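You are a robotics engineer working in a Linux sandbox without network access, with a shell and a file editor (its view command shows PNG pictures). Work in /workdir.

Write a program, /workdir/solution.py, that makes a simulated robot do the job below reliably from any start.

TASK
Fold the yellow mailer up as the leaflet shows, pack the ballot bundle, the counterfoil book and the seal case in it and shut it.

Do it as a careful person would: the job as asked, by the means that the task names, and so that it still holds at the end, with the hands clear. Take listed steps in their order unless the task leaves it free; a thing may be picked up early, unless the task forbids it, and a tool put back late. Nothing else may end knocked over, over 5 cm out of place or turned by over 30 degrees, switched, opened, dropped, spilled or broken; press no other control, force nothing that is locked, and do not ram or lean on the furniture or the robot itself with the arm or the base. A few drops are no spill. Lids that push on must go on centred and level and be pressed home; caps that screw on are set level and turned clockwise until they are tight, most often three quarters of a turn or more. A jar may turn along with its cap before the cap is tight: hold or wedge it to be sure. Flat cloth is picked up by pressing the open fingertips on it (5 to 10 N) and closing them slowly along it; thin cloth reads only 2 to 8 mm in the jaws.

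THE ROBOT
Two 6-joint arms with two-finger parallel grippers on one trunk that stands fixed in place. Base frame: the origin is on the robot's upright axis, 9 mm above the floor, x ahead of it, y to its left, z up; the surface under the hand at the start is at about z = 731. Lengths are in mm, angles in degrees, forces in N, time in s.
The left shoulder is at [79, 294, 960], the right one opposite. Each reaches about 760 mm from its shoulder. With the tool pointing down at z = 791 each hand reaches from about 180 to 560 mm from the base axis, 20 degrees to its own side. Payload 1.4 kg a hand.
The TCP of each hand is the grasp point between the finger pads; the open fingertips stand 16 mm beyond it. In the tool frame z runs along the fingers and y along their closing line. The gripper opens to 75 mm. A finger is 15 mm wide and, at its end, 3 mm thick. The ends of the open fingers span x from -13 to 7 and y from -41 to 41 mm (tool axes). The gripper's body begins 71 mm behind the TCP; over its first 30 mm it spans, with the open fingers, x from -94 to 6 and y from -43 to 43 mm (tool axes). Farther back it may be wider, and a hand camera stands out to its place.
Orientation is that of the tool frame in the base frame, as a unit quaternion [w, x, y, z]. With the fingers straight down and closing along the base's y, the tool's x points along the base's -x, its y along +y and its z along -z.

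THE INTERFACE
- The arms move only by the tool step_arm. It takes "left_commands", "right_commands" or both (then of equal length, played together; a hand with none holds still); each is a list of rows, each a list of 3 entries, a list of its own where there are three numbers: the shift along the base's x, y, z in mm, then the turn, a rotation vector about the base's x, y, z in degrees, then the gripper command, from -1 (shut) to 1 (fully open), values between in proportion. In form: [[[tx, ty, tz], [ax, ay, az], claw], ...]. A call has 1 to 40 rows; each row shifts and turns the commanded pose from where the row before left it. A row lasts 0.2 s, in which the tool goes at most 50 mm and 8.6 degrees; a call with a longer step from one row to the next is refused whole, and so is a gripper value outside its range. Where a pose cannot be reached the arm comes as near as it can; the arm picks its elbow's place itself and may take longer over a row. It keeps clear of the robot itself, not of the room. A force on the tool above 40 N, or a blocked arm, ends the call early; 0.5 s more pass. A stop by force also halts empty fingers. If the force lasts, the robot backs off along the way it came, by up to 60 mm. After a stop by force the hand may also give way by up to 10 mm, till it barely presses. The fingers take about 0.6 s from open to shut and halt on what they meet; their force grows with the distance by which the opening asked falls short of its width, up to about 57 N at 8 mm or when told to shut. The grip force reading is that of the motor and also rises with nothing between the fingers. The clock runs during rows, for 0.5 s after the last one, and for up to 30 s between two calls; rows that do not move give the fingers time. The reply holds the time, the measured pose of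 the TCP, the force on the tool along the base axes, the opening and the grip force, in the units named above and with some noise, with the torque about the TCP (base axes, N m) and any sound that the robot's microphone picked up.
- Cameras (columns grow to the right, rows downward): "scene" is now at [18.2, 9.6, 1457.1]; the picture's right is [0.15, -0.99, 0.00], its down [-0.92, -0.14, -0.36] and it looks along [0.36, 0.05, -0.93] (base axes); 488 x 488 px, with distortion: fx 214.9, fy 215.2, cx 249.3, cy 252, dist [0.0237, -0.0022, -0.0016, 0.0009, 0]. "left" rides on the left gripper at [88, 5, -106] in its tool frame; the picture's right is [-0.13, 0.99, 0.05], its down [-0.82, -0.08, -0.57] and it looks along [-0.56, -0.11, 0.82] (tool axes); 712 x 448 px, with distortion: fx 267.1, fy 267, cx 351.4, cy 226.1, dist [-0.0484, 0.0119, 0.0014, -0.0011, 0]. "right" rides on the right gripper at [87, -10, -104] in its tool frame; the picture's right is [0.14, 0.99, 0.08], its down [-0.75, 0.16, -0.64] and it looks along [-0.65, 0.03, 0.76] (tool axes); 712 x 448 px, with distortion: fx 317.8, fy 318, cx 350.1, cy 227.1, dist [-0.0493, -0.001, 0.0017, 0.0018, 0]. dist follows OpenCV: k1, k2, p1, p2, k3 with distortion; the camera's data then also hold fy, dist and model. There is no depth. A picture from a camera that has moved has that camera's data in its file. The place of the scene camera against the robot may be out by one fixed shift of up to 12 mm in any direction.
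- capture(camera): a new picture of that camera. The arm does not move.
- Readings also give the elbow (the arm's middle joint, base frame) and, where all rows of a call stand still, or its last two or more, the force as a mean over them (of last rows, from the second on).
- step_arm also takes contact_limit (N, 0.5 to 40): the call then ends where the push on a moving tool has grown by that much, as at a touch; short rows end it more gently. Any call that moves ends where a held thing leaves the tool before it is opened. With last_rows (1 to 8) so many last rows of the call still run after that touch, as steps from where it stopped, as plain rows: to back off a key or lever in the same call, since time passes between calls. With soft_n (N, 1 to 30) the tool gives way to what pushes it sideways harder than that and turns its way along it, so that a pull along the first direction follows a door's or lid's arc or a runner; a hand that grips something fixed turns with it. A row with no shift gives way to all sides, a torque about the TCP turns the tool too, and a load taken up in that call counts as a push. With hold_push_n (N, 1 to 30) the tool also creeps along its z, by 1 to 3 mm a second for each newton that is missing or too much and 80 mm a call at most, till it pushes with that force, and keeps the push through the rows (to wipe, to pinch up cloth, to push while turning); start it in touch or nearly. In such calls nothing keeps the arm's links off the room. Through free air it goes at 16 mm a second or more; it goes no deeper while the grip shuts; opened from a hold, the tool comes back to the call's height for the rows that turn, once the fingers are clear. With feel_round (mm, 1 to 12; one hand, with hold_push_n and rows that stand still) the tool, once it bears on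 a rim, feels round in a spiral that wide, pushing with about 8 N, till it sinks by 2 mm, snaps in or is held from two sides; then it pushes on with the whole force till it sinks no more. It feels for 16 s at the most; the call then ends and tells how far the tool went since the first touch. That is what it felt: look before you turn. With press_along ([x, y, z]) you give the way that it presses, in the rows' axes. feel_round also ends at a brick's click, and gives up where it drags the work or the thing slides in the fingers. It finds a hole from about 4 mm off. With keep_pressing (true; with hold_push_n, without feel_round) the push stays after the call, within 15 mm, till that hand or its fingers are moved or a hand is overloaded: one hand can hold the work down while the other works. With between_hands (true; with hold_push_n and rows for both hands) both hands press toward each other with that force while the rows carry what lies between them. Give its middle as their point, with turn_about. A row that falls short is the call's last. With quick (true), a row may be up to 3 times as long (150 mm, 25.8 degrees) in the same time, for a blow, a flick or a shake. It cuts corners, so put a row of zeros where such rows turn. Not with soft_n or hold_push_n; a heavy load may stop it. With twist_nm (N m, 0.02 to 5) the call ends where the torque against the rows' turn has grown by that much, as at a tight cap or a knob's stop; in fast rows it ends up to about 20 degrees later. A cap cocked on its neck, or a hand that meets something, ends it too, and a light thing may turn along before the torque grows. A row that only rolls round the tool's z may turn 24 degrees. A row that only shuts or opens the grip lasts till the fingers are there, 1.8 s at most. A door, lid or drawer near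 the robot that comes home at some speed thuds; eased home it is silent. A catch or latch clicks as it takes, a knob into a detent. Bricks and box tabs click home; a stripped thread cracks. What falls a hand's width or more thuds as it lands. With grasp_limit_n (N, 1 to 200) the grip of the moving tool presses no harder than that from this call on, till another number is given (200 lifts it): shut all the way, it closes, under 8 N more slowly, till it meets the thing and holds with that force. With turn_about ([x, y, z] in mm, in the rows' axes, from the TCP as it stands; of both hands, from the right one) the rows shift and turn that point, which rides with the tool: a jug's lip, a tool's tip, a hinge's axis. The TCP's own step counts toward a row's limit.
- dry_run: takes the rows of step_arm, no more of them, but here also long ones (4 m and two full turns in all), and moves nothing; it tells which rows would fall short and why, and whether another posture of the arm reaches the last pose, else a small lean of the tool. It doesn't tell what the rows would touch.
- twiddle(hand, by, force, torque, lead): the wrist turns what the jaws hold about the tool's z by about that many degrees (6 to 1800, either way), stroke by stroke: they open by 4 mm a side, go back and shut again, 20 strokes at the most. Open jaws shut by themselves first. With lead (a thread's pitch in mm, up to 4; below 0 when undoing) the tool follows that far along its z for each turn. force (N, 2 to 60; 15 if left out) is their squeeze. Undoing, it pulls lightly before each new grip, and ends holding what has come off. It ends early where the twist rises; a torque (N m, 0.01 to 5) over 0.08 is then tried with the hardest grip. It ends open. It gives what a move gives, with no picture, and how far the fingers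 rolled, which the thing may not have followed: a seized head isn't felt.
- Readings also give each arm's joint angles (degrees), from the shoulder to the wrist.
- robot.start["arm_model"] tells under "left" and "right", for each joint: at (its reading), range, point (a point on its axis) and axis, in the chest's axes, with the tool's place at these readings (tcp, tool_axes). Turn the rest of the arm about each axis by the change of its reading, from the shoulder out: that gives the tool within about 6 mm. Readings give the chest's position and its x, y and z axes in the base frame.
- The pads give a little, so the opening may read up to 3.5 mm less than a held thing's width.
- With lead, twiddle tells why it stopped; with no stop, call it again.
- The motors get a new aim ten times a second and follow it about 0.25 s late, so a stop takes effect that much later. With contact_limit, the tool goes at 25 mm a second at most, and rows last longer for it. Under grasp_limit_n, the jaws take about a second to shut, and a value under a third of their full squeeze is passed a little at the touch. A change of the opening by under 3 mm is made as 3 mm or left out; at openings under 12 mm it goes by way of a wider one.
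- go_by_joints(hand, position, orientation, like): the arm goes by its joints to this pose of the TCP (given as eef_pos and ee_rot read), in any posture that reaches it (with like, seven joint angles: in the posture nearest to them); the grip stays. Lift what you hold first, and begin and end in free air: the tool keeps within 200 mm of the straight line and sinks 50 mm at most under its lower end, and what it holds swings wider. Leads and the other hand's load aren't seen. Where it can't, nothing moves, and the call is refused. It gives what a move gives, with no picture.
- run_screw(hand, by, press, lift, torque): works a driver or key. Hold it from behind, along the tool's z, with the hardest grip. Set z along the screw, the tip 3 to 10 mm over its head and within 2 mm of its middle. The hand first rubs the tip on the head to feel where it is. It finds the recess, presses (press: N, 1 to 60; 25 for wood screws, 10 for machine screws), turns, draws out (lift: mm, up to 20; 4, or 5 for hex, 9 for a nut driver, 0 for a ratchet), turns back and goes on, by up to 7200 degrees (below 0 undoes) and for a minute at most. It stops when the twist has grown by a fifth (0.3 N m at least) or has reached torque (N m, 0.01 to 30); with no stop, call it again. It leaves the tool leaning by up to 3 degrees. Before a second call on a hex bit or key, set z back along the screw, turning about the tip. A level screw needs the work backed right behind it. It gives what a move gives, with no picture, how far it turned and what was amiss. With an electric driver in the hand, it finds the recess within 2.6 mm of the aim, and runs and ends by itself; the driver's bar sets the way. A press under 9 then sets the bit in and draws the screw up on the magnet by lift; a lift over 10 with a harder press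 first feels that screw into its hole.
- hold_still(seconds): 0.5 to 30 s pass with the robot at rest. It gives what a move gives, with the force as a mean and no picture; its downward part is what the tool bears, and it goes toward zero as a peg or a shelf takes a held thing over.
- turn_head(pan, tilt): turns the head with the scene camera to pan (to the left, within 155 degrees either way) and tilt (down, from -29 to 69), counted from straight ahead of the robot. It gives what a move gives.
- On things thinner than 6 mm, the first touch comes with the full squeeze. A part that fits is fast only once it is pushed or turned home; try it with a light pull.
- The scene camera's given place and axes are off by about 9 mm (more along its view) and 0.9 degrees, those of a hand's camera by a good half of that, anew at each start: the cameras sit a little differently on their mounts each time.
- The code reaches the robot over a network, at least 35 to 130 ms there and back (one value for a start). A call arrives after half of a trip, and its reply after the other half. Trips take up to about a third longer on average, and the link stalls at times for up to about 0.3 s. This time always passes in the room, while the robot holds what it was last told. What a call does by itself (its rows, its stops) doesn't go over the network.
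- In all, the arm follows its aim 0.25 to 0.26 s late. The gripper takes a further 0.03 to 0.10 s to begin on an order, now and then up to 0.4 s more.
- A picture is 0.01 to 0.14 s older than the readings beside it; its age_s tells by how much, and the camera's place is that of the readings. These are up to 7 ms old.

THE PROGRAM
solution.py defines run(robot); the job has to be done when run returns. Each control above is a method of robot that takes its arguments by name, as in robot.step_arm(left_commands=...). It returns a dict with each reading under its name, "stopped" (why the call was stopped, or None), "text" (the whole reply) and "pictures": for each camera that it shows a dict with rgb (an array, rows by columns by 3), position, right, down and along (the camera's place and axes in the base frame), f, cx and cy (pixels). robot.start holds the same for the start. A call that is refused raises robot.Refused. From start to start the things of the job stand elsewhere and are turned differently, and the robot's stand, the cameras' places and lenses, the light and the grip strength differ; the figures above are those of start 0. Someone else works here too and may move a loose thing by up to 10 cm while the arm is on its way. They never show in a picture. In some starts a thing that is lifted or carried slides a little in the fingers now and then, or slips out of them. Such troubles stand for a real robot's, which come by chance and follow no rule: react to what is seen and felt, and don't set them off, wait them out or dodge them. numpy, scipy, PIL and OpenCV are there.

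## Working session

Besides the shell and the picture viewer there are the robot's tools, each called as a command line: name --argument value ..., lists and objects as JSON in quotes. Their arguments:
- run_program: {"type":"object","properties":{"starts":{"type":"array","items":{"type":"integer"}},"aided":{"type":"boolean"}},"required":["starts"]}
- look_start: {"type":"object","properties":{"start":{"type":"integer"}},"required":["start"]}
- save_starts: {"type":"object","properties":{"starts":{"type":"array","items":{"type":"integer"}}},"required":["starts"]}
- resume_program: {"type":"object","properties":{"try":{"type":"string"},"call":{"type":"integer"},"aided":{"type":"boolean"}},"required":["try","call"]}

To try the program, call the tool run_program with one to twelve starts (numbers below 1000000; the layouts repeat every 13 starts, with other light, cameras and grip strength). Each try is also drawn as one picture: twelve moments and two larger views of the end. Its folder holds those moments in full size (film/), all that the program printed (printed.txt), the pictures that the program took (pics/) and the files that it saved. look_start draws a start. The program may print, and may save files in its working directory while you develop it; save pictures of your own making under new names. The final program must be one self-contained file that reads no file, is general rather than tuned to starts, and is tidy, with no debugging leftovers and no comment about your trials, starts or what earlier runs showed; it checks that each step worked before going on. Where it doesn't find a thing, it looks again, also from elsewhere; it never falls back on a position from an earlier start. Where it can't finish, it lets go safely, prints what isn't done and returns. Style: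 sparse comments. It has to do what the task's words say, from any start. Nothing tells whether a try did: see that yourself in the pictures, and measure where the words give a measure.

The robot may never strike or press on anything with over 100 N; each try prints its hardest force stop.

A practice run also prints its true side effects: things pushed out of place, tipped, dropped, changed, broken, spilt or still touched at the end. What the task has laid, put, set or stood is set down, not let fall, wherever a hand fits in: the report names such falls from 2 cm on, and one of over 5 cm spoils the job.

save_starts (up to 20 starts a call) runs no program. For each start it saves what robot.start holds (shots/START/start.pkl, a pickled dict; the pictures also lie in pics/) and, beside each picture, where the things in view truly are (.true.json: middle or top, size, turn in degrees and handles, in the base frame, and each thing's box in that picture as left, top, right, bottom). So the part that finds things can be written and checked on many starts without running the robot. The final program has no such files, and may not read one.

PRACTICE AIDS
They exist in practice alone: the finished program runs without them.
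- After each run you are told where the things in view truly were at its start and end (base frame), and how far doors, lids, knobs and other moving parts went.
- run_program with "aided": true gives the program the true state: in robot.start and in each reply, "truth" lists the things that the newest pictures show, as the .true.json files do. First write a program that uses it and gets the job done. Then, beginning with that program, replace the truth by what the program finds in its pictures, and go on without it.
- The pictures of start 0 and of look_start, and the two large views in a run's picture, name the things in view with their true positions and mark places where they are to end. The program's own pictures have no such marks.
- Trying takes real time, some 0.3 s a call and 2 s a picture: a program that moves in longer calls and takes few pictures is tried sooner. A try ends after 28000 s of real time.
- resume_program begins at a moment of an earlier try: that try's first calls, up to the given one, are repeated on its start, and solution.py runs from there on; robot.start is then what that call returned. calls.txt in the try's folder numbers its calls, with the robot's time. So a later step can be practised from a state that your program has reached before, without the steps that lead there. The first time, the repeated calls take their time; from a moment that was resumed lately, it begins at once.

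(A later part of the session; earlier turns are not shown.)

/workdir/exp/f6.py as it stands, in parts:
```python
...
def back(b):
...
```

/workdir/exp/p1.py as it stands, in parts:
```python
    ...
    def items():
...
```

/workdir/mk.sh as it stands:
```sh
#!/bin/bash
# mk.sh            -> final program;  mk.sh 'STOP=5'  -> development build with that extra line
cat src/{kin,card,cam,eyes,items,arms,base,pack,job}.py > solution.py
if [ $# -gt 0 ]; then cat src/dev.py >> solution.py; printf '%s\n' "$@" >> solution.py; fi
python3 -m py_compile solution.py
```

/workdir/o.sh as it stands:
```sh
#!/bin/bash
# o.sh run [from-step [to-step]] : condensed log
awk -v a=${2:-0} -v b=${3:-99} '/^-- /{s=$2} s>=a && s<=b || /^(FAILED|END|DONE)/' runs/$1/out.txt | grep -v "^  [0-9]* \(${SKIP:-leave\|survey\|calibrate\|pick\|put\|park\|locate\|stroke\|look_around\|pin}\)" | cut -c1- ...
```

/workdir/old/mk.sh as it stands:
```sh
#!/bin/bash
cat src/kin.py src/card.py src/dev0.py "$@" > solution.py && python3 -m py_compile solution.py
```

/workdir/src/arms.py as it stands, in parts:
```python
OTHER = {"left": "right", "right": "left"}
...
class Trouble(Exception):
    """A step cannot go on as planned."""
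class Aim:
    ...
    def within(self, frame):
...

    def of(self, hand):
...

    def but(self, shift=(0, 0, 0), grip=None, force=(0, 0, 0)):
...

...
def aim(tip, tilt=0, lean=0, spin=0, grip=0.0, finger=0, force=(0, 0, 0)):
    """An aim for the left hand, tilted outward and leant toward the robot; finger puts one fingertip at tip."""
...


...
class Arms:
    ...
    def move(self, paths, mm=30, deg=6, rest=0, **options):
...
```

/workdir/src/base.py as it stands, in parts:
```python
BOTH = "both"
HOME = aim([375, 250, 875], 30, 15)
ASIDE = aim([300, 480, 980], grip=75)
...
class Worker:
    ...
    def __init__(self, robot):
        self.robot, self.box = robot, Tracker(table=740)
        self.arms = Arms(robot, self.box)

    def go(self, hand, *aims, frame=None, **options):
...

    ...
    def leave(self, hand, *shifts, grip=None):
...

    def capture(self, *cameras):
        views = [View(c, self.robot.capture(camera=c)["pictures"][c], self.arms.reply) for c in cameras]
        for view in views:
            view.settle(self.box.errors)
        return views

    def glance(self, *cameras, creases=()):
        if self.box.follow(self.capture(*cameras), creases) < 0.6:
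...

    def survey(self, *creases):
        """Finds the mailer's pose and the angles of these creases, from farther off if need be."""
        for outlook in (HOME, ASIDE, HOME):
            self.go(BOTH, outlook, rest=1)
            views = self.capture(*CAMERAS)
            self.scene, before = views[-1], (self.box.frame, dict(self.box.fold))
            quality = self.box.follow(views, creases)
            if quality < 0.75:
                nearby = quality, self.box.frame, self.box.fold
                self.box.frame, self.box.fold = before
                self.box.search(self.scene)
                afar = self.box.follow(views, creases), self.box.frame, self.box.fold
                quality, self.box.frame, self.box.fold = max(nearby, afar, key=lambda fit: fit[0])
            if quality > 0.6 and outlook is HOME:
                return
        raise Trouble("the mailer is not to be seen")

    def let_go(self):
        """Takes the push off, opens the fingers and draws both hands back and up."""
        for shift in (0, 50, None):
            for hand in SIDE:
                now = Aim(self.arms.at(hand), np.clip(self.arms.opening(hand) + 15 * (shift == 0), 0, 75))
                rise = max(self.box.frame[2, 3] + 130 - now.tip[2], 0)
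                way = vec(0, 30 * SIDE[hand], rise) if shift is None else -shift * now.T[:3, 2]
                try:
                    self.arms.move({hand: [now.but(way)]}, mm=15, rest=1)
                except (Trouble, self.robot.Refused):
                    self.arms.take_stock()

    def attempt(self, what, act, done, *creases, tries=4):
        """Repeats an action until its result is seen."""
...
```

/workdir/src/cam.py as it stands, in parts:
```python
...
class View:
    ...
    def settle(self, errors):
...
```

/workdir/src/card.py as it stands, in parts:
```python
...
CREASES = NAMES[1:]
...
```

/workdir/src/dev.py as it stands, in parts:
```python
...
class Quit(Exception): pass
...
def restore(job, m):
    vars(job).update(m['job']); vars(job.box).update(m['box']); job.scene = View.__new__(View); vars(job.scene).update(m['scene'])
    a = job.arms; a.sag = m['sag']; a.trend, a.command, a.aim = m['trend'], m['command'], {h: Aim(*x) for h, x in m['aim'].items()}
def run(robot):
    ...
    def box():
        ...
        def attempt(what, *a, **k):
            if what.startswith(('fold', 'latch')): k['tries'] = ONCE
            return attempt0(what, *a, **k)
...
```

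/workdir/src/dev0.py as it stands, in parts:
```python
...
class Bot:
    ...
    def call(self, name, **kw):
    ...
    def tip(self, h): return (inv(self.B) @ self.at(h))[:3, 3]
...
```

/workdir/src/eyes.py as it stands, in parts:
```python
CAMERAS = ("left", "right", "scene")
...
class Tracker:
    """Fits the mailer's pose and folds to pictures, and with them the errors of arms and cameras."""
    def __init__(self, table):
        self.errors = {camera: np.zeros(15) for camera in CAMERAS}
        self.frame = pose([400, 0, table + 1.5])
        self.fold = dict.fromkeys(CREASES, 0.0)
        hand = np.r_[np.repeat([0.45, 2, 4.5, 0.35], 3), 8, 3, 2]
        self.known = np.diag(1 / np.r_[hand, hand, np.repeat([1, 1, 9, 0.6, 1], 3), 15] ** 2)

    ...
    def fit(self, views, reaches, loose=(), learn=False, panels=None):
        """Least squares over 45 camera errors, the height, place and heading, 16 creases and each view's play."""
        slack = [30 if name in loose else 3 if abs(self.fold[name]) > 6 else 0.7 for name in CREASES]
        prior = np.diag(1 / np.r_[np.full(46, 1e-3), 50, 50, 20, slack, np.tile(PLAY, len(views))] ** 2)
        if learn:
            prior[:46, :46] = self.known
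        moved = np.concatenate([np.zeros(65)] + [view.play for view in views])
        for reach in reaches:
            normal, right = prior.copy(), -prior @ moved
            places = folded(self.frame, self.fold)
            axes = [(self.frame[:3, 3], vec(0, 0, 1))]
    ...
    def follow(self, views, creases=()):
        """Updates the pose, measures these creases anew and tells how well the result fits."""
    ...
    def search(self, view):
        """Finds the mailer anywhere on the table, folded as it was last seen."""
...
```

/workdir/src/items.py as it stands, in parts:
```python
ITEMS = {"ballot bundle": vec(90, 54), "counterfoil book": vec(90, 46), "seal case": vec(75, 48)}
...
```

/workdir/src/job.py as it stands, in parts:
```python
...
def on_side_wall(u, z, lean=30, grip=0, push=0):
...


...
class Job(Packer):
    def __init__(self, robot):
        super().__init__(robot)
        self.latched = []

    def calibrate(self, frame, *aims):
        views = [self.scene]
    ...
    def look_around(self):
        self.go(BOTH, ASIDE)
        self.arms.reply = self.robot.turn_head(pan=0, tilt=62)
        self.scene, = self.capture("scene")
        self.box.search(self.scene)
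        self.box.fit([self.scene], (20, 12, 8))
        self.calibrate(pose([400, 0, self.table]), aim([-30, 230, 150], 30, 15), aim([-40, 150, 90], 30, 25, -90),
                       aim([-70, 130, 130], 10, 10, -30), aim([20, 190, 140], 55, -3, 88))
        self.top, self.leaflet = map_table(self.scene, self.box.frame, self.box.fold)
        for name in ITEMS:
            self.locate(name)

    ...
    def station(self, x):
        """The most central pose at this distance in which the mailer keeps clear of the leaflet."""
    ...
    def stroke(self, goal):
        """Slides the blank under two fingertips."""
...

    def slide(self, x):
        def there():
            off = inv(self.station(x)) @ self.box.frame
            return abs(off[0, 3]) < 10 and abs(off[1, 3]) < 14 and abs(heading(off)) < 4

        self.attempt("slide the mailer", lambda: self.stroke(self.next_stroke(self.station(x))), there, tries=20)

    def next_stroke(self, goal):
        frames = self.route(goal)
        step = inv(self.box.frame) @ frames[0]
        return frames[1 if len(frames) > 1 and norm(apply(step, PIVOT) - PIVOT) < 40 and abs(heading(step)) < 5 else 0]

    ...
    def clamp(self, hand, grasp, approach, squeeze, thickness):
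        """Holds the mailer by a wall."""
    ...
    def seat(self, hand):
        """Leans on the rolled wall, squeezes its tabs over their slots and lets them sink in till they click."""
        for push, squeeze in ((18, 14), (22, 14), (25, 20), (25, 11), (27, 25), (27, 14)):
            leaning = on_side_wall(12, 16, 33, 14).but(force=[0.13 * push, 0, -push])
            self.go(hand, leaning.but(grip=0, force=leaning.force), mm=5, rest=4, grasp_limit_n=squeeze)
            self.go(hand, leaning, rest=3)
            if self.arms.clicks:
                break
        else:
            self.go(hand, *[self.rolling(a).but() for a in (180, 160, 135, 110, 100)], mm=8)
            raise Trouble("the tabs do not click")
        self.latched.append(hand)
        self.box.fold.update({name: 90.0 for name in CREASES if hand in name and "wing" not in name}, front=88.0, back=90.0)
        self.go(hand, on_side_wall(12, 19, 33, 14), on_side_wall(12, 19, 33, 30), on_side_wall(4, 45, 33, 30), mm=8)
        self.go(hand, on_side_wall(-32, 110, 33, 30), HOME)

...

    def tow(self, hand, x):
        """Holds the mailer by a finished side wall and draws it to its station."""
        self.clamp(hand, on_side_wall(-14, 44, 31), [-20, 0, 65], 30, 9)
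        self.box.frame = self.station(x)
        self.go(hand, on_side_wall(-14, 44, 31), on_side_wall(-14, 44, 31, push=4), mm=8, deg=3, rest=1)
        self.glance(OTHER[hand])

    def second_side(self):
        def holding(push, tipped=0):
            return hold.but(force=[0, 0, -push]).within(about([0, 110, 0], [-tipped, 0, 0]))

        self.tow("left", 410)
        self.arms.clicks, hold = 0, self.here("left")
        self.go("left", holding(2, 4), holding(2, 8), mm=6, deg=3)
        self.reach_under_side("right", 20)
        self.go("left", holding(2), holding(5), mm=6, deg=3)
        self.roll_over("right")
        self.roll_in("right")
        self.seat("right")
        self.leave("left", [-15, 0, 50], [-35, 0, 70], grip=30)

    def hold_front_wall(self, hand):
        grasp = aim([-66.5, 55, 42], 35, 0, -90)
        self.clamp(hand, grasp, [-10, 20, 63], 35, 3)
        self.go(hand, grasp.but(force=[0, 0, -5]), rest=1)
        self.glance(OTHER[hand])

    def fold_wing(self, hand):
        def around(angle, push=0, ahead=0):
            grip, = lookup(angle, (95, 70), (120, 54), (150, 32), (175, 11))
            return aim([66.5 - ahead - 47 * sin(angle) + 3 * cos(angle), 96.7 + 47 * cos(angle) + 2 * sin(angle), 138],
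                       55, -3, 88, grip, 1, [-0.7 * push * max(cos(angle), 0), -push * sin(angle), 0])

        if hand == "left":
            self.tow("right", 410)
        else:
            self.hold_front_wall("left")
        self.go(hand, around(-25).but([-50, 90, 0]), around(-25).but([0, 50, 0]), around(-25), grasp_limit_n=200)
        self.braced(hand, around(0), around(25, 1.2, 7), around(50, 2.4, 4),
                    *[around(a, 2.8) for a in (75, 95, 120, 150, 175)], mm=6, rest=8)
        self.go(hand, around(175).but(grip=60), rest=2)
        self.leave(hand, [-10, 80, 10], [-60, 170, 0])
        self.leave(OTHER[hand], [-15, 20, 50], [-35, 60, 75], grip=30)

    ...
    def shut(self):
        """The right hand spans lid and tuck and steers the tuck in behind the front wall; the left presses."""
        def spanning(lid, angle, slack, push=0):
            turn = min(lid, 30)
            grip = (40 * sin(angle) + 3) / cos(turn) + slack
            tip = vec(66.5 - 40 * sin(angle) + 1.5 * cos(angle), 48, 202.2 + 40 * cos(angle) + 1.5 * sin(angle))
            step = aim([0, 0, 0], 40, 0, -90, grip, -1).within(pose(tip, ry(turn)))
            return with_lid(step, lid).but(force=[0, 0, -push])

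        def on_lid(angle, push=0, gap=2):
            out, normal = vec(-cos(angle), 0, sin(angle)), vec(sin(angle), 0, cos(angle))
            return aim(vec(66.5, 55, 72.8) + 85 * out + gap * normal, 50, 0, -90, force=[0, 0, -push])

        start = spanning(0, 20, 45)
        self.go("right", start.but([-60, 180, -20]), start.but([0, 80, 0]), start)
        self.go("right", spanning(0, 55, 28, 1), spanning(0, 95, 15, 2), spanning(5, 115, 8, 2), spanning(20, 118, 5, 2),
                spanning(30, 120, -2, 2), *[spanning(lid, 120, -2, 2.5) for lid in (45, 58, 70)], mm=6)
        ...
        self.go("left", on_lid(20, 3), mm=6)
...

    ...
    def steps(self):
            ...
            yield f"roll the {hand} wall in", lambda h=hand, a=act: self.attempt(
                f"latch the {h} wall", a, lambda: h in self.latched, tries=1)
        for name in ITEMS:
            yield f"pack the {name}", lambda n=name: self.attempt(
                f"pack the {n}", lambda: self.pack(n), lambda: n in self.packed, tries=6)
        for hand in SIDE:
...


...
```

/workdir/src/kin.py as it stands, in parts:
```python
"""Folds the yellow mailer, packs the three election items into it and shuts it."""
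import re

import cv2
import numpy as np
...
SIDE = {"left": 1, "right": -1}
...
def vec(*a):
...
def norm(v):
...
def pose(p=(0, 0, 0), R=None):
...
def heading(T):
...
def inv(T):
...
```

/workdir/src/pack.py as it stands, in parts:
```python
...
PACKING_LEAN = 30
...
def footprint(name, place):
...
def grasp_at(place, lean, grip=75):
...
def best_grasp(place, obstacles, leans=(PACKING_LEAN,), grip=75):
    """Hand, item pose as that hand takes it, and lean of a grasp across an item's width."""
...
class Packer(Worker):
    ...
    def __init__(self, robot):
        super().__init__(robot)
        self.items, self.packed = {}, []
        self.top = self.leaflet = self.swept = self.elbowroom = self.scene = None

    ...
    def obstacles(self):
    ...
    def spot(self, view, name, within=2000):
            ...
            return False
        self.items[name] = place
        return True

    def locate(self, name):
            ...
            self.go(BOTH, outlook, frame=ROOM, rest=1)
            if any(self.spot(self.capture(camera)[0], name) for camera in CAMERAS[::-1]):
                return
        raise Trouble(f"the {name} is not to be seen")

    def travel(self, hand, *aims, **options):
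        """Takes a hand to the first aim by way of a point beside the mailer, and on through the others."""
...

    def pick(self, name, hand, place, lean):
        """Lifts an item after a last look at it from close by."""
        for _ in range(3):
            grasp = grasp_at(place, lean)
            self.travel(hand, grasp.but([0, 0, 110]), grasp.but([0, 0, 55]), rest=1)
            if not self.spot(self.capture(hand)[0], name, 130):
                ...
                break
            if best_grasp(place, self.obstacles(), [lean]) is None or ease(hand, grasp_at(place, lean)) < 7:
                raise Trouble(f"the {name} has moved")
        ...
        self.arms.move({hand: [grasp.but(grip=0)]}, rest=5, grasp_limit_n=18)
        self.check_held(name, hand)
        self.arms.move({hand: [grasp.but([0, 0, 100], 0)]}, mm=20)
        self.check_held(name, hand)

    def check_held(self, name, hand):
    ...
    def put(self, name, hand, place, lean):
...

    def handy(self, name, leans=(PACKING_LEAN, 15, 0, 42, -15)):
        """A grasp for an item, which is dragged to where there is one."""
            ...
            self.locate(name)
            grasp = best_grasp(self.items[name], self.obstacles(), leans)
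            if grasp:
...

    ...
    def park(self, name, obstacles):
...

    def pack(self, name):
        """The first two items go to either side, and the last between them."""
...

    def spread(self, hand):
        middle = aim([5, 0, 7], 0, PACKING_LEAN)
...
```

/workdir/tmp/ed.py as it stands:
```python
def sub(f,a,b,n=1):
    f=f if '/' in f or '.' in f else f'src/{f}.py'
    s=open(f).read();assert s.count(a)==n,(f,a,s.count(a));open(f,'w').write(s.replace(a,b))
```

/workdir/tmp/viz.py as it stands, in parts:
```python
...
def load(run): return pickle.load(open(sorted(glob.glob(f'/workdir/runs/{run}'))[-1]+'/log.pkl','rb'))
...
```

```bash
cd /workdir; SKIP='leave\|survey' ./o.sh 076_start10 9
```

```text
-- 13 pack the ballot bundle
 * 412 spot scene ballot bundle False [628 368 7] err [1 -8 -1]
  413 locate l[-144 478 237]e[0 -2 -2]F[0 -1 -1]g75 r[-136 482 237]e[-1 3 -4]F[-1 -1 -2]g75 box[0 -1 0] lfe=90 lo=90 lt=78 lw=19 rfe=90 rt=88
 * 414 spot scene ballot bundle True [627 362 9] err [3 -2 1]
  415 pick l[213 362 58]e[-2 -1 -1]F[0 0 0]g75 box[0 -1 0] b=89 lbe=90 li=101
 * 416 spot left ballot bundle True [628 363 6] err [2 -3 -2]
  417 pick l[214 363 34]e[-3 -1 -2]F[-1 0 1]g75 box[0 -1 0] 
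  418 pick l[216 364 4]e[0 -1 2]F[1 0 1]g75 box[0 -1 0] 
  419 pick l[216 364 4]e[-1 0 0]F[-1 -1 1]g54 box[0 -1 0] 
  420 pick l[216 364 104]e[-3 -1 -2]F[-1 0 -2]g54 box[0 -1 0] 
  421 pack l[-23 288 110]e[1 -2 3]F[0 1 0]g54 box[0 -1 0] f=89
 * 422 see 0.98 [409 -6 -1] box[0 6 1] lt=89/78 li=88/101
  423 pack l[-8 38 105]e[-2 0 -3]F[-2 3 0]g54 box[0 6 1] ri=91
  424 put l[5 38 42]e[-2 2 -3]F[1 0 0]g54 box[0 6 1] ro=90
  425 put l[6 36 6]e[-2 1 1]F[0 0 0]g54 box[0 6 1] 
  426 put l[6 36 6]e[-2 1 1]F[-1 1 4]g60 box[0 6 1] 
  427 put l[6 36 106]e[3 -1 6]F[0 1 -1]g60 box[0 6 1] 
  428 pack l[-23 38 110]e[1 -1 2]F[0 1 0]g42 box[0 6 1] 
  430 pack l[-71 254 132]e[1 -2 -2]F[1 -2 0]g0 box[0 6 1] 
 * 430 spot left ballot bundle False [418 32 -1] err [-1 1 -1]
 * 434 see 0.99 [408 1 0] box[0 -1 0] lt=90/78 li=89/101
 * 434 spot scene ballot bundle True [418 33 0] err [-1 0 0]
  435 drag l[27 32 26]e[-1 -1 1]F[0 0 1]g0 box[0 -1 0] rbe=90
  436 drag l[36 111 14]e[6 -6 7]F[1 -3 5]g0 box[7 29 0] 
  437 drag l[36 111 104]e[1 -3 2]F[-1 1 -1]g0 box[7 29 0] 
  438 drag l[-35 248 132]e[2 2 0]F[-2 -1 -1]g0 box[7 29 0] 
 * 442 see 0.99 [416 31 0] box[0 -1 0] lt=90/78 li=89/101
 * 442 spot scene ballot bundle True [436 98 3] err [-1 -2 1]
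  443 drag l[37 68 26]e[-3 0 0]F[1 -1 1]g0 box[1 0 0] 
  444 drag l[42 148 14]e[6 -8 6]F[0 -3 5]g0 box[17 64 0] 
  445 drag l[42 148 104]e[0 -2 3]F[0 1 -1]g0 box[17 65 0] 
  446 drag l[-43 218 132]e[2 1 -1]F[-1 0 0]g0 box[17 65 0] 
 * 450 see 0.21 [433 25 6] box[8 70 -6] lt=89/78 li=89/101 lw=29/19
 * 450 see 0.97 [433 96 0] box[1 0 0] lt=90/78 li=89/101
 * 450 spot scene ballot bundle True [452 166 3] err [1 -2 1]
  451 drag l[37 71 26]e[-3 -1 -3]F[0 0 0]g0 box[1 0 0] 
  452 drag l[36 151 14]e[6 0 6]F[1 -3 5]g0 box[12 71 0] 
  453 drag l[36 151 104]e[2 1 2]F[-1 -1 -1]g0 box[12 73 0] 
  454 drag l[-59 154 132]e[0 1 -1]F[-2 -2 0]g0 box[12 73 0] 
 * 458 see 0.23 [445 94 1] box[2 74 -2] lt=90/78 li=89/101
 * 458 see 0.97 [444 168 0] box[1 1 0] lt=89/78 li=89/101
 * 458 spot scene ballot bundle True [464 240 3] err [0 -3 2]
  459 drag l[38 73 26]e[-4 0 -2]F[-1 0 2]g0 box[2 1 0] 
  460 drag l[28 153 14]e[6 0 6]F[1 -3 5]g0 box[6 72 -1] 
  461 drag l[28 153 104]e[0 -2 2]F[1 0 0]g0 box[5 74 -1] 
  462 drag l[-69 82 132]e[1 0 1]F[-1 -1 0]g0 box[5 74 -1] 
 * 466 see 0.21 [447 176 3] box[5 66 -4] lt=88/78 li=88/101 lw=27/19 rt=93/88
 * 466 see 0.98 [449 242 -1] box[0 0 0] lt=89/78 li=91/101 ro=97/90
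!! pack the ballot bundle: the ballot bundle cannot be grasped
  467 let_go l[-73 7 133]e[1 0 2]F[1 0 0]g15 box[0 0 0] 
  468 let_go r[-67 493 129]e[-1 0 -2]F[1 0 1]g15 box[0 0 0] 
  469 let_go l[-86 31 177]e[1 1 3]F[2 0 0]g15 box[0 0 0] 
  470 let_go r[-82 517 168]e[-1 3 3]F[0 -1 -1]g15 box[0 0 0] 
  471 let_go l[-86 61 180]e[1 -1 -1]F[-1 -2 0]g15 box[0 0 0] 
  472 let_go r[-82 550 171]e[0 2 -1]F[-1 0 0]g15 box[0 0 0] 
 * 476 see 0.98 [449 241 -1] box[0 1 0] lt=89/78 li=92/101 ro=97/90
 * 476 spot scene ballot bundle False [464 240 3] err [5 72 4]
  477 locate l[-154 236 237]e[2 1 -3]F[-1 -1 -1]g75 r[-134 724 237]e[2 2 -3]F[-1 -2 -2]g75 box[0 1 0] 
 * 478 spot scene ballot bundle True [470 315 0] err [1 -3 1]
  479 drag l[37 75 26]e[1 -1 -3]F[0 1 0]g27 box[-1 12 -1] 
  481 drag l[19 99 14]e[5 4 8]F[2 -2 4]g0 box[-11 20 -6] 
  482 drag l[19 99 104]e[2 1 4]F[0 0 -1]g0 box[-11 20 -6] 
  483 drag l[-74 7 132]e[-1 2 -1]F[-2 -1 -1]g0 box[-11 20 -6] 
 * 487 see 0.98 [437 261 -7] box[1 1 -1] lt=87/79 li=90/100 ri=87/91
 * 487 spot scene ballot bundle False [470 315 0] err [-6 13 6]
  488 locate l[-165 201 237]e[2 2 -3]F[-1 -1 -1]g75 r[-51 752 237]e[2 -1 -3]F[-1 -1 0]g75 box[1 1 -1] 
 * 489 spot scene ballot bundle True [465 329 174] err [1 -1 0]
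  490 drag l[38 72 26]e[-2 0 -4]F[0 0 2]g25 box[0 4 -1] 
  492 drag l[23 83 14]e[4 9 7]F[0 -1 5]g0 box[0 4 -1] 
  493 drag l[23 83 104]e[2 2 5]F[0 0 -1]g0 box[0 4 -1] 
  494 drag l[-60 -18 132]e[1 0 -1]F[-1 -2 -1]g0 box[0 4 -1] 
 * 498 see 0.98 [436 265 -7] box[1 0 0] lt=87/80 li=90/100 rt=92/88 ri=87/91
 * 498 spot scene ballot bundle False [465 329 174] err [1 1 1]
  499 locate l[-167 195 237]e[1 0 -5]F[-1 -2 -1]g75 r[-42 756 237]e[2 -1 -1]F[-2 -1 -1]g75 box[1 0 0] 
 * 500 spot scene ballot bundle True [465 332 174] err [1 -1 1]
  501 drag l[38 71 26]e[-2 1 -4]F[-1 0 1]g25 box[0 4 -1] 
  503 drag l[24 79 14]e[4 7 7]F[0 0 6]g0 box[0 4 -1] 
  504 drag l[24 79 104]e[2 2 5]F[0 0 -2]g0 box[0 4 -1] 
  505 drag l[-59 -22 132]e[-1 0 -1]F[-2 -1 -1]g0 box[0 4 -1] 
 * 509 see 0.97 [435 269 -9] box[2 0 0] lt=87/80 li=91/99 rt=93/88 ri=86/91
 * 509 spot scene ballot bundle False [465 332 174] err [0 3 2]
  510 locate l[-170 187 237]e[0 0 -2]F[-1 -1 -2]g75 r[-26 762 237]e[0 3 -1]F[-2 -1 -1]g75 box[2 0 0] 
 * 511 spot scene ballot bundle True [467 335 171] err [-1 0 -1]
  512 drag l[40 69 26]e[-3 -2 -3]F[0 1 1]g21 box[2 0 0] 
  514 drag l[24 75 14]e[3 6 7]F[1 0 6]g0 box[2 0 0] 
  515 drag l[24 75 104]e[4 1 2]F[-1 1 -1]g0 box[2 0 0] 
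  516 drag l[-56 -28 132]e[0 1 -1]F[-3 -2 -1]g0 box[2 0 0] 
 * 520 see 0.98 [435 269 -9] box[2 0 0] lt=87/80 li=91/99 rt=93/88 ri=86/91
!! pack the ballot bundle: the ballot bundle cannot be grasped
  521 let_go l[-63 -29 135]e[-1 0 3]F[0 0 1]g15 box[2 0 0] 
  522 let_go r[11 525 129]e[0 1 -1]F[1 0 1]g27 box[2 0 0] 
  523 let_go l[-81 -8 179]e[0 0 2]F[0 0 -1]g15 box[2 0 0] 
  524 let_go r[2 551 170]e[2 0 3]F[0 -1 -1]g27 box[2 0 0] 
  525 let_go l[-85 22 181]e[0 0 -2]F[-1 -2 0]g15 box[2 0 0] 
  526 let_go r[9 581 173]e[0 0 0]F[-1 -1 -1]g27 box[2 0 0] 
 * 530 see 0.97 [435 268 -9] box[1 1 0] lt=88/80 li=91/99 rt=94/88 ri=85/91
 * 530 spot scene ballot bundle False [467 335 171] err [-1 0 -1]
  531 locate l[-171 188 237]e[-1 -2 -2]F[-1 -1 -2]g75 r[-24 761 237]e[2 -1 0]F[-1 -1 -2]g75 box[1 1 0] 
 * 532 spot scene ballot bundle True [465 335 171] err [1 -1 -1]
  533 drag l[37 71 26]e[-2 0 -3]F[1 1 1]g26 box[0 2 -1] 
  535 drag l[24 76 14]e[5 8 7]F[1 1 6]g0 box[0 2 -1] 
  536 drag l[24 76 104]e[3 2 4]F[0 0 -2]g0 box[0 2 -1] 
  537 drag l[-57 -27 132]e[-1 0 -1]F[-1 1 0]g0 box[0 2 -1] 
 * 541 see 0.98 [435 269 -9] box[1 1 0] lt=88/80 li=90/99 rt=94/88 ri=85/91
 * 541 spot scene ballot bundle False [465 335 171] err [1 -1 -1]
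  542 locate l[-171 186 237]e[0 0 1]F[0 -2 0]g75 r[-21 762 237]e[2 2 2]F[-1 -1 -1]g75 box[1 1 0] 
 * 543 spot scene ballot bundle True [467 336 171] err [-1 -1 -1]
  544 drag l[40 71 26]e[-2 -3 -4]F[0 -1 2]g0 box[1 1 0] 
  546 drag l[24 76 14]e[5 6 7]F[2 0 5]g0 box[1 1 0] 
  547 drag l[24 76 104]e[3 2 5]F[0 0 -2]g0 box[1 1 0] 
  548 drag l[-56 -28 132]e[-2 0 1]F[0 0 0]g0 box[1 1 0] 
 * 552 see 0.97 [435 270 -9] box[1 0 0] lt=87/80 li=89/99 rt=95/88 ri=84/91
 * 552 spot scene ballot bundle False [467 336 171] err [-1 -1 -1]
  553 locate l[-171 186 237]e[0 0 -1]F[-1 -1 0]g75 r[-22 762 237]e[0 2 -2]F[0 0 1]g75 box[1 0 0] 
 * 554 spot scene ballot bundle True [467 336 171] err [-1 -1 -1]
  555 drag l[39 70 26]e[-1 1 -4]F[-1 0 2]g27 box[0 2 0] 
  557 drag l[24 75 14]e[6 6 7]F[1 0 7]g0 box[0 2 0] 
  558 drag l[24 75 104]e[3 1 2]F[0 -1 -2]g0 box[0 2 0] 
  559 drag l[-56 -29 132]e[0 -2 0]F[-2 0 0]g0 box[0 2 0] 
 * 563 see 0.97 [434 272 -10] box[1 0 0] lt=88/80 li=89/99 rt=95/88 ri=84/91
 * 563 spot scene ballot bundle False [467 336 171] err [-1 1 0]
  564 locate l[-173 181 237]e[1 -1 -5]F[-1 -1 0]g75 r[-11 765 237]e[-2 1 1]F[0 0 1]g75 box[1 0 0] 
 * 565 spot scene ballot bundle True [466 337 171] err [0 -1 0]
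  566 drag l[39 70 26]e[-1 0 -3]F[1 1 1]g24 box[1 0 0] 
  568 drag l[24 73 14]e[4 4 7]F[0 -1 6]g0 box[1 0 0] 
  569 drag l[24 73 104]e[2 1 3]F[1 -1 -1]g0 box[1 0 0] 
  570 drag l[-55 -32 132]e[1 0 -1]F[-1 -2 0]g0 box[1 0 0] 
 * 574 see 0.98 [434 272 -10] box[2 0 0] lt=88/80 li=89/99 rt=95/88 ri=83/91
!! pack the ballot bundle: the ballot bundle cannot be grasped
  575 let_go l[-61 -33 135]e[0 0 2]F[0 0 0]g15 box[2 0 0] 
  576 let_go r[24 526 128]e[-2 0 -2]F[1 1 0]g27 box[2 0 0] 
  577 let_go l[-78 -12 179]e[2 0 3]F[0 0 -1]g15 box[2 0 0] 
  578 let_go r[13 552 168]e[1 1 3]F[0 -1 0]g27 box[2 0 0] 
  579 let_go l[-82 18 183]e[2 -2 -2]F[-2 -2 -1]g15 box[2 0 0] 
  580 let_go r[19 582 171]e[-1 1 -2]F[-1 -1 0]g27 box[2 0 0] 
 * 584 see 0.97 [434 272 -10] box[2 1 1] lt=89/80 li=89/99 rt=96/88 ri=83/91
 * 584 spot scene ballot bundle False [466 337 171] err [0 -1 0]
  585 locate l[-174 181 237]e[-1 1 0]F[0 -1 0]g75 r[-8 764 237]e[1 1 0]F[-1 -2 -2]g75 box[2 1 1] 
 * 586 spot scene ballot bundle True [467 337 171] err [-1 -1 0]
  587 drag l[39 71 26]e[-2 -3 -4]F[0 0 2]g0 box[2 1 1] 
  589 drag l[24 74 14]e[4 4 7]F[1 -1 5]g0 box[2 1 1] 
  590 drag l[24 74 104]e[2 0 6]F[0 -1 -2]g0 box[2 1 1] 
  591 drag l[-54 -31 132]e[0 -1 -1]F[-1 0 0]g0 box[2 1 1] 
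 * 595 see 0.97 [434 272 -10] box[1 0 1] lt=89/80 li=90/99 rt=96/88 ri=83/91
 * 595 spot scene ballot bundle False [467 337 171] err [-1 -1 0]
  596 locate l[-174 180 237]e[2 1 -2]F[-1 -1 -1]g75 r[-7 765 237]e[2 0 -1]F[-2 0 -1]g75 box[1 0 1] 
 * 597 spot scene ballot bundle True [466 337 171] err [0 -1 0]
  598 drag l[38 70 26]e[-2 -2 -4]F[0 -1 1]g24 box[1 0 1] 
  600 drag l[23 73 14]e[4 6 7]F[0 -1 7]g0 box[1 0 1] 
  601 drag l[23 73 104]e[2 2 4]F[-1 -1 -1]g0 box[1 0 1] 
  602 drag l[-54 -32 132]e[1 0 -1]F[-1 0 0]g0 box[1 0 1] 
 * 606 see 0.97 [434 272 -10] box[1 0 1] lt=89/80 li=89/99 rt=97/88 ri=83/91
 * 606 spot scene ballot bundle False [466 337 171] err [1 -1 0]
  607 locate l[-174 180 237]e[-1 0 -2]F[-1 0 -1]g75 r[-8 765 237]e[0 1 2]F[-2 -1 -1]g75 box[1 0 1] 
 * 608 spot scene ballot bundle True [466 337 171] err [1 -1 0]
  609 drag l[38 70 26]e[-5 -3 -2]F[0 0 1]g24 box[1 0 1] 
  611 drag l[24 73 14]e[3 6 7]F[0 1 6]g0 box[1 0 1] 
  612 drag l[24 73 104]e[3 3 2]F[0 -1 -2]g0 box[1 0 1] 
  613 drag l[-54 -32 132]e[0 3 -1]F[0 0 0]g0 box[1 0 1] 
 * 617 see 0.96 [434 272 -10] box[1 0 1] lt=89/80 li=90/99 rt=97/88 ri=83/91
 * 617 spot scene ballot bundle False [466 337 171] err [1 -1 0]
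  618 locate l[-175 180 237]e[0 0 -1]F[-1 -2 -1]g75 r[-4 765 237]e[0 -2 -2]F[-2 -1 -1]g75 box[1 0 1] 
 * 619 spot scene ballot bundle True [466 337 171] err [1 -1 0]
  620 drag l[38 70 26]e[-3 1 -4]F[0 0 1]g24 box[0 2 0] 
  622 drag l[23 73 14]e[2 6 7]F[1 0 6]g0 box[0 2 0] 
  623 drag l[23 73 104]e[2 3 5]F[-1 0 0]g0 box[0 2 0] 
  624 drag l[-54 -32 132]e[-1 0 -1]F[-3 -1 0]g0 box[0 2 0] 
 * 628 see 0.97 [433 275 -11] box[2 0 0] lt=90/80 li=90/99 rt=97/88 ri=82/91
!! pack the ballot bundle: the ballot bundle cannot be grasped
  629 let_go l[-59 -37 134]e[0 0 2]F[1 1 0]g15 box[2 0 0] 
  630 let_go r[34 526 131]e[0 0 0]F[0 0 1]g15 box[2 0 0] 
  631 let_go l[-77 -16 178]e[-1 -2 3]F[0 -1 -1]g15 box[2 0 0] 
  632 let_go r[26 551 173]e[3 1 3]F[-1 0 -1]g15 box[2 0 0] 
  633 let_go l[-83 12 181]e[-2 -1 -2]F[-1 -2 -1]g15 box[2 0 0] 
  634 let_go r[34 582 176]e[1 3 0]F[-2 -2 0]g15 box[2 0 0] 
 * 638 see 0.98 [433 274 -11] box[1 0 1] lt=89/80 li=90/99 rt=97/88 ri=82/91
 * 638 spot scene ballot bundle False [466 337 171] err [0 0 1]
  639 locate l[-176 176 237]e[2 3 1]F[-1 -1 -1]g75 r[5 767 237]e[-1 2 0]F[-2 0 -1]g75 box[1 0 1] 
 * 640 spot scene ballot bundle True [466 339 171] err [0 -2 1]
  641 drag l[38 71 26]e[1 0 -2]F[1 1 1]g8 box[1 0 1] 
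  643 drag l[24 72 14]e[2 3 7]F[1 0 6]g0 box[1 0 1] 
  644 drag l[24 72 104]e[0 0 1]F[0 0 -2]g0 box[1 0 1] 
  645 drag l[-53 -35 132]e[-1 1 -2]F[-1 0 0]g0 box[1 0 1] 
 * 649 see 0.98 [433 274 -11] box[1 0 1] lt=89/80 li=89/99 rt=98/88 ri=82/91
 * 649 spot scene ballot bundle False [466 339 171] err [1 -1 1]
  650 locate l[-176 175 237]e[1 -2 -2]F[0 -1 -1]g75 r[5 767 237]e[2 1 -2]F[-2 -1 -2]g74 box[1 0 1] 
 * 651 spot scene ballot bundle True [468 338 168] err [-1 0 -2]
  652 drag l[40 69 26]e[-3 -4 -3]F[-1 0 1]g0 box[1 0 1] 
  654 drag l[24 71 14]e[2 4 7]F[0 0 5]g0 box[1 0 1] 
  655 drag l[24 71 104]e[1 0 1]F[0 0 -1]g0 box[1 0 1] 
  656 drag l[-53 -35 132]e[0 -1 -4]F[-1 0 -1]g0 box[1 0 1] 
 * 660 see 0.98 [433 275 -11] box[1 -1 0] lt=89/80 li=89/99 rt=98/88 ri=82/91
 * 660 spot scene ballot bundle False [468 338 168] err [-1 0 -2]
  661 locate l[-176 176 237]e[-1 1 0]F[-1 -1 -2]g75 r[3 767 237]e[2 1 2]F[0 0 0]g75 box[1 -1 0] 
 * 662 spot scene ballot bundle True [466 338 171] err [1 0 1]
  663 drag l[38 69 26]e[-5 -3 -4]F[0 1 1]g0 box[1 -1 0] 
  665 drag l[24 71 14]e[4 6 8]F[2 1 6]g0 box[1 -1 0] 
  666 drag l[24 71 104]e[3 4 4]F[0 0 -1]g0 box[1 -1 0] 
  667 drag l[-53 -35 132]e[-2 0 0]F[-1 0 -1]g0 box[1 -1 0] 
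 * 671 see 0.98 [434 274 -11] box[1 0 1] lt=89/80 li=89/99 rt=98/88 ri=81/91
 * 671 spot scene ballot bundle False [466 338 171] err [1 0 1]
  672 locate l[-176 176 237]e[1 1 -3]F[-1 -1 -2]g75 r[5 767 237]e[-1 0 0]F[-1 -2 -2]g75 box[1 0 1] 
 * 673 spot scene ballot bundle True [466 338 171] err [1 0 1]
  674 drag l[37 70 26]e[-2 -1 -3]F[-2 0 1]g27 box[1 0 1] 
  676 drag l[23 71 14]e[1 4 7]F[2 1 7]g0 box[1 0 1] 
  677 drag l[23 71 104]e[2 2 2]F[1 0 -2]g0 box[1 0 1] 
  678 drag l[-53 -35 132]e[0 1 -1]F[-1 0 0]g0 box[1 0 1] 
 * 682 see 0.97 [434 274 -11] box[1 0 1] lt=90/80 li=89/99 rt=98/88 ri=81/91
!! pack the ballot bundle: the ballot bundle cannot be grasped
  683 let_go l[-60 -36 135]e[-2 -1 3]F[0 1 0]g15 box[1 0 1] 
  684 let_go r[33 526 132]e[0 -1 0]F[0 0 1]g30 box[1 0 1] 
  685 let_go l[-79 -15 181]e[2 0 2]F[0 -1 -1]g15 box[1 0 1] 
  686 let_go r[25 552 174]e[1 1 3]F[-1 -1 0]g30 box[1 0 1] 
  687 let_go l[-83 15 183]e[-1 -1 -1]F[0 -1 -1]g15 box[1 0 1] 
  688 let_go r[32 582 177]e[1 1 -1]F[-1 -2 -1]g30 box[1 0 1] 
 * 692 see 0.97 [433 274 -11] box[1 0 0] lt=90/80 li=89/99 rt=98/88 ri=81/91
FAILED 13 pack the ballot bundle could not pack the ballot bundle
END f=89 b=90 lfe=90 lbe=90 lo=90 lt=80 li=99 lw=19 rfe=90 rbe=90 ro=90 rt=88 ri=91 wall 364
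```

```bash
cd /workdir && cat > tmp/p.py <<'E'
# p.py run call[,call...] [scale] : tile pictures
import pickle,sys,numpy as np,cv2
L={e['n']:e for e in pickle.load(open(f'runs/{sys.argv[1]}/log.pkl','rb'))};k=float(sys.argv[3]) if sys.argv[3:] else 1
I=[]
for n in map(int,sys.argv[2].split(',')):
    c,p=next(iter(L[n]['reply']['pictures'].items()));im=np.asarray(p['rgb'],np.uint8)
    if c=='scene': im=cv2.resize(im[120:344,130:370],None,fx=2,fy=2)
    I.append(cv2.resize(im,None,fx=k,fy=k,interpolation=cv2.INTER_AREA))
cv2.imwrite('tmp/a.png',np.hstack(I)[...,::-1])
E
python3 tmp/p.py 076_start10 422,429,434 0.8
```

```text
(no output)
```

View /workdir/tmp/a.png

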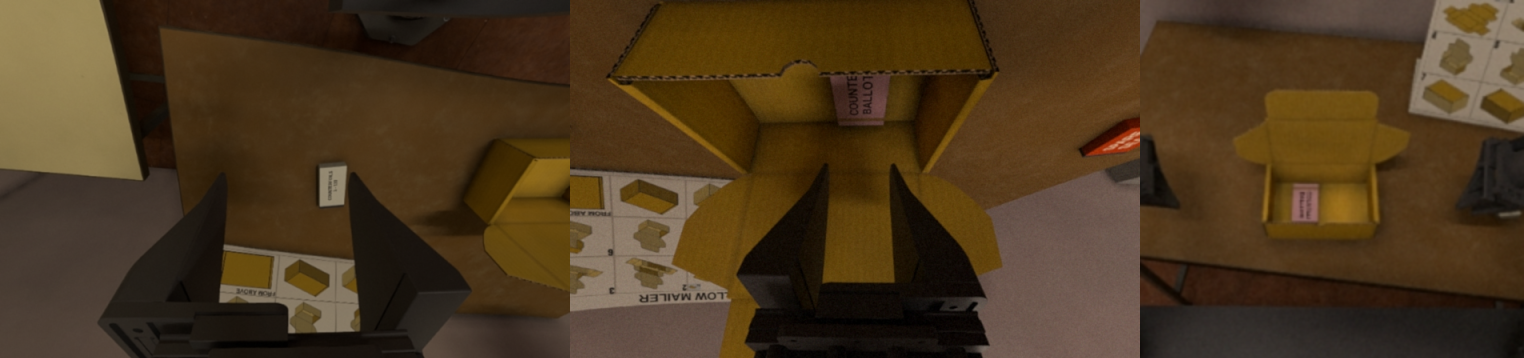

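```bash
cd /workdir && python3 - <<'E'
exec(open('tmp/ed.py').read())
def cut(f,a,b,new):
    s=open(f'src/{f}.py').read();i=s.index(a);j=s.index(b,i) if b else len(s);open(f'src/{f}.py','w').write(s[:i]+new+s[j:])
open('tmp/ed.py','a').write('''def cut(f,a,b,new):
    s=open(f'src/{f}.py').read();i=s.index(a);j=s.index(b,i) if b else len(s);open(f'src/{f}.py','w').write(s[:i]+new+s[j:])
''')
cut('base','    def survey(self','    def let_go','''    def find(self, views, creases=()):
        """Finds the mailer near where it was or anywhere else, and tells whether it is there."""
        before = self.box.frame, dict(self.box.fold)
        quality = self.box.follow(views, creases)
        if quality < 0.8:
            nearby = quality, self.box.frame, self.box.fold
            self.box.frame, self.box.fold = before
            self.box.search(self.scene)
            afar = self.box.follow(views, creases), self.box.frame, self.box.fold
            quality, self.box.frame, self.box.fold = max(nearby, afar, key=lambda fit: fit[0])
        return quality > 0.6

    def survey(self, *creases):
        """Finds the mailer's pose and the angles of these creases, from farther off if need be."""
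        for outlook in (HOME, ASIDE, HOME):
            self.go(BOTH, outlook, rest=1)
            if self.find(self.capture(*CAMERAS), creases) and outlook is HOME:
                return
        raise Trouble("the mailer is not to be seen")

''')
sub('base','''            view.settle(self.box.errors)
        return views''','''            view.settle(self.box.errors)
            if view.camera == "scene":
                self.scene = view
        return views''')
sub('base','self.robot, self.box = robot, Tracker(table=740)','self.robot, self.box, self.scene = robot, Tracker(table=740), None')
sub('job','''        self.scene, = self.capture("scene")
        self.box.search(self.scene)''','''        self.box.search(*self.capture("scene"))''')
sub('pack','''        self.items, self.packed = {}, []
        self.top = self.leaflet = self.swept = self.elbowroom = self.scene = None''','''        self.items, self.laid, self.packed = {}, set(), {}
        self.top = self.leaflet = self.swept = self.elbowroom = self.carried = None''')
sub('pack','''for camera in CAMERAS[::-1]):
                return
''','''for camera in CAMERAS[::-1]):
                return self.go(BOTH, HOME)
''')
sub('pack','''        self.check_held(name, hand)
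        self.arms.move({hand: [grasp.but([0, 0, 100], 0)]}, mm=20)''','''        self.check_held(name, hand)
        self.carried = name, hand, place, lean
        self.arms.move({hand: [grasp.but([0, 0, 100], 0)]}, mm=20)''')
sub('pack','''        self.items[name] = place

    def handy''','''        self.items[name], self.carried = place, None

    def let_go(self):
        """An item that is still in the hand is first put back."""
        if self.carried:
            (name, hand, place, lean), self.carried = self.carried, None
            with suppress(Trouble, self.robot.Refused):
                self.check_held(name, hand)
                now, above = self.arms.aim[hand], grasp_at(place, lean, 0).but([0, 0, 100])
                self.arms.move({hand: [now.but([0, 0, above.tip[2] - now.tip[2]], 0)]}, mm=20)
                self.travel(hand, above, mm=20)
                self.put(name, hand, place, lean)
        super().let_go()

    def handy''')
sub('kin','import re\n','import re\nfrom contextlib import suppress\n')
cut('pack','    def pack(self, name):','    def spread','''    def in_box(self, name):
        """An item's pose in the mailer, if it lies there."""
        place = inv(self.box.frame) @ self.items[name]
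        return place if abs(place[0, 3]) < 64 and abs(place[1, 3]) < 100 else None

    def is_packed(self, name):
        """An item that fell in or lies askew counts only if it cannot be taken up and laid anew."""
        self.locate(name)
        place = self.in_box(name)
        if place is None:
            return False
        neat = name in self.laid and (abs(footprint(name, place)[:, :2] - [6, 0]) < [60, 90]).all()
        if neat or not best_grasp(self.items[name], self.obstacles(), grip=ITEMS[name][1] + 12):
            self.packed[name] = place[1, 3]
        return name in self.packed

    def pack(self, name):
        """The first two items go to either side, and the last between them."""
        self.laid.discard(name)
        others, inside = list(self.packed.values()), self.in_box(name) is not None
        hand, place, lean = self.handy(name, ITEMS[name][1] + 12 if inside else 75)
        if lean != PACKING_LEAN:
            return self.park(name, self.obstacles())
        v = max((38 * SIDE[hand], -38 * SIDE[hand], 0), key=lambda v: min((abs(v - w) for w in others), default=0))
        if v == 0 and not inside:
            self.spread(hand)
        self.pick(name, hand, place, lean, ITEMS[name][1] + 12 if inside else 75)
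        over = grasp_at(pose([-20, v * SIDE[hand], 105]), lean, 0)
        if not inside:
            self.travel(hand, over.but([0, 250, 0]).of(hand).within(self.box.frame), mm=20, rest=1)
        self.check_held(name, hand)
        before = self.box.frame
        if not self.find(self.capture(OTHER[hand], "scene")) or norm(self.box.frame[:3, 3] - before[:3, 3]) > 30:
            raise Trouble("the mailer has moved")
        self.go(hand, over.but([0, 60, 0]), over.but([15, 0, -5]), mm=20)
        self.check_held(name, hand)
        self.put(name, hand, self.box.frame @ pose([8, v, 1.5]), lean)
        self.laid.add(name)
        self.go(hand, over, HOME)

''')
sub('pack','def handy(self, name, leans=(PACKING_LEAN, 15, 0, 42, -15)):','def handy(self, name, grip=75):')
sub('pack','best_grasp(self.items[name], self.obstacles(), leans)','best_grasp(self.items[name], self.obstacles(), (PACKING_LEAN, 15, 0, 42, -15), grip)')
sub('pack','def pick(self, name, hand, place, lean):','def pick(self, name, hand, place, lean, grip=75):')
sub('pack','grasp = grasp_at(place, lean)\n','grasp = grasp_at(place, lean, grip)\n',2)
sub('pack','best_grasp(place, self.obstacles(), [lean]) is None','best_grasp(place, self.obstacles(), [lean], grip) is None')
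sub('eyes','''        self.fold = dict.fromkeys(CREASES, 0.0)
''','''        self.fold, self.fast = dict.fromkeys(CREASES, 0.0), set()
''')
sub('eyes','''        slack = [30 if name in loose else 3 if abs(self.fold[name]) > 6 else 0.7 for name in CREASES]''','''        slack = [30 if name in loose else 0.05 if name in self.fast else 3 if abs(self.fold[name]) > 6 else 0.7
                 for name in CREASES]''')
sub('job','''        self.latched.append(hand)
        self.box.fold.update({name: 90.0 for name in CREASES if hand in name and "wing" not in name}, front=88.0, back=90.0)
''','''        self.box.fast |= {name for name in CREASES if hand in name and "wing" not in name}
        self.box.fold.update(dict.fromkeys(self.box.fast, 90.0), front=88.0, back=90.0)
''')
sub('job','''    def __init__(self, robot):
        super().__init__(robot)
        self.latched = []

''','''    """Folds the mailer, step by step."""

''')
sub('job','lambda: h in self.latched','lambda: h + " inner" in self.box.fast')
cut('job','    def tow(self','    def second_side','''    def tow(self, hand, grasp, approach, thickness):
        """Holds the mailer by a wall and draws it to its station."""
        self.clamp(hand, grasp, approach, 30, thickness)
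        self.box.frame = self.station(410)
        self.go(hand, grasp, grasp.but(force=[0, 0, -4.5]), mm=8, deg=3, rest=1)
        self.glance(OTHER[hand], "scene")

    def hold_front_wall(self, hand):
        self.tow(hand, aim([-66.5, 55, 42], 35, 0, -90), [-10, 20, 63], 3)

    def hold_side_wall(self, hand):
        self.centre()
        self.tow(hand, on_side_wall(-14, 44, 31), [-20, 0, 65], 9)

    def centre(self):
        if not self.is_at(410, 2.2):
            hand = "left" if self.box.frame[1, 3] > 0 else "right"
            self.hold_front_wall(hand)
            self.leave(hand, [-15, 40, 50], [-30, 120, 70], grip=30)
            self.survey()

''')
cut('job','    def hold_front_wall(self, hand):\n        grasp','    def fold_wing','''    def load(self, name):
        self.centre()
        self.pack(name)

''')
sub('job','self.tow("left", 410)','self.hold_side_wall("left")')
sub('job','self.tow("right", 410)','self.hold_side_wall("right")')
cut('job','    def slide(self, x):','    def next_stroke','''    def is_at(self, x, leeway=1.0):
        off = inv(self.station(x)) @ self.box.frame
        return (abs(vec(*off[:2, 3], heading(off))) < leeway * vec(10, 14, 4)).all()

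    def slide(self, x):
        self.attempt("slide the mailer", lambda: self.stroke(self.next_stroke(self.station(x))), lambda: self.is_at(x),
                     tries=20)

''')
sub('job','lambda: self.pack(n), lambda: n in self.packed, tries=6','lambda: self.load(n), lambda: self.is_packed(n), tries=6')
sub('job','''        start = spanning(0, 20, 45)
''','''        self.centre()
        start = spanning(0, 20, 45)
''')
sub('dev',"('fold', 'latch')","('fold', 'latch', 'pack')")
sub('dev',"vars(job).update(m['job']);","vars(job).update({k: v for k, v in m['job'].items() if k != 'packed' or v});")
E
./mk.sh 'ONCE=2'
```

```text
(no output)
```

resume_program --try "075_start10" --call 412 --aided true

```text
start 10: the program ran to its end; ended at 1025 s after 146 calls; force stops 0; side effects: none; picture: runs/077_start10/film.png
truly, at the start (base frame, mm): yellow mailer middle [423.0, 74.0, 742.0], turned 138.0 degrees; ballot bundle middle [580.0, 318.0, 749.0], turned 157.0 degrees; yellow mailer inside top [420.0, 71.0, 744.0], turned 138.0 degrees; counterfoil book middle [425.0, -389.0, 749.0], turned -175.0 degrees; seal case middle [436.0, 374.0, 749.0], turned 131.0 degrees; yellow mailer lid middle [285.0, -77.0, 742.0], turned to -0.0 degrees (shut 90.0, open 0.0); yellow mailer right lid wing middle [193.0, 6.0, 742.0], turned to 0.0 degrees (shut 90.0, open 0.0); yellow mailer back wall middle [353.0, -2.0, 742.0], turned to -0.0 degrees (shut 90.0, open 0.0); yellow mailer right back ear middle [254.0, 90.0, 742.0], turned to 0.0 degrees (shut 90.0, open 0.0); yellow mailer tuck flap middle [220.0, -150.0, 742.0], turned to -0.0 degrees (shut 90.0, open 0.0); yellow mailer left lid wing middle [377.0, -161.0, 742.0], turned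 to 0.0 degrees (shut 90.0, open 0.0); yellow mailer left back ear middle [455.0, -92.0, 742.0], turned to 0.0 degrees (shut 90.0, open 0.0); yellow mailer right outer wall middle [315.0, 172.0, 742.0], turned to -0.0 degrees (shut 90.0, open 0.0); yellow mailer right wall top middle [286.0, 198.0, 742.0], turned to 0.0 degrees (shut 90.0, open 0.0); yellow mailer right inner wall middle [256.0, 225.0, 742.0], turned to 0.0 degrees (shut 90.0, open 0.0); yellow mailer left outer wall middle [530.0, -23.0, 742.0], turned to -0.0 degrees (shut 90.0, open 0.0)
truly, at the end (base frame, mm): yellow mailer middle [418.0, 4.0, 742.0], turned -85.0 degrees; ballot bundle middle [425.0, 66.0, 752.0], turned 179.0 degrees; counterfoil book middle [439.0, -48.0, 752.0], turned -169.0 degrees; seal case middle [426.0, 7.0, 752.0], turned -175.0 degrees; yellow mailer left wall top middle [408.0, 109.0, 816.0], turned to 78.1 degrees (shut 90.0, open 0.0); yellow mailer left lid wing middle [405.0, 99.0, 829.0], turned to 92.5 degrees (shut 90.0, open 0.0); yellow mailer right wall top middle [427.0, -101.0, 816.0], turned to 87.5 degrees (shut 90.0, open 0.0); yellow mailer right lid wing middle [421.0, -91.0, 829.0], turned to 93.3 degrees (shut 90.0, open 0.0); yellow mailer left outer wall middle [408.0, 112.0, 779.0], turned to 89.7 degrees (shut 90.0, open 0.0); yellow mailer left inner wall middle [409.0, 105.0, 781.0], turned to 101.2 degrees (shut 90.0, open 0.0); yellow mailer right outer wall middle [427.0, -104.0, 779.0], turned to 89.6 degrees (shut 90.0, open 0.0); yellow mailer right inner wall middle [427.0, -97.0, 780.0], turned to 91.9 degrees (shut 90.0, open 0.0); yellow mailer tuck flap middle [343.0, -3.0, 881.0], turned to 44.0 degrees (shut 90.0, open 0.0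); yellow mailer lid middle [429.0, 5.0, 851.0], turned to 55.3 degrees (shut 90.0, open 0.0); yellow mailer front wall middle [352.0, -2.0, 779.0], turned to 90.7 degrees (shut 90.0, open 0.0); yellow mailer back wall middle [483.0, 10.0, 779.0], turned to 91.0 degrees (shut 90.0, open 0.0)
truly, parts that move: yellow mailer lid turns from 90 (shut) to 0 (open) degrees: -0 at the start, -17.4 to 87 on the way, 55.3 at the end; yellow mailer right lid wing turns from 90 (shut) to 0 (open) degrees: 0 at the start, 0 to 170.7 on the way, 93.3 at the end; yellow mailer back wall turns from 90 (shut) to 0 (open) degrees: -0 at the start, -0 to 91.1 on the way, 91 at the end; yellow mailer right back ear turns from 90 (shut) to 0 (open) degrees: 0 at the start, 0 to 89.8 on the way, 89.6 at the end; yellow mailer tuck flap turns from 90 (shut) to 0 (open) degrees: -0 at the start, -0.2 to 106.7 on the way, 44 at the end; yellow mailer left lid wing turns from 90 (shut) to 0 (open) degrees: 0 at the start, 0 to 170.8 on the way, 92.5 at the end; yellow mailer left back ear turns from 90 (shut) to 0 (open) degrees: 0 at the start, 0 to 89.6 on the way, 89.6 at the end; yellow mailer right outer wall turns from 90 (shut) to 0 (open) degrees: -0 at the start, -0 to 90.2 on the way, 89.6 at the end
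```

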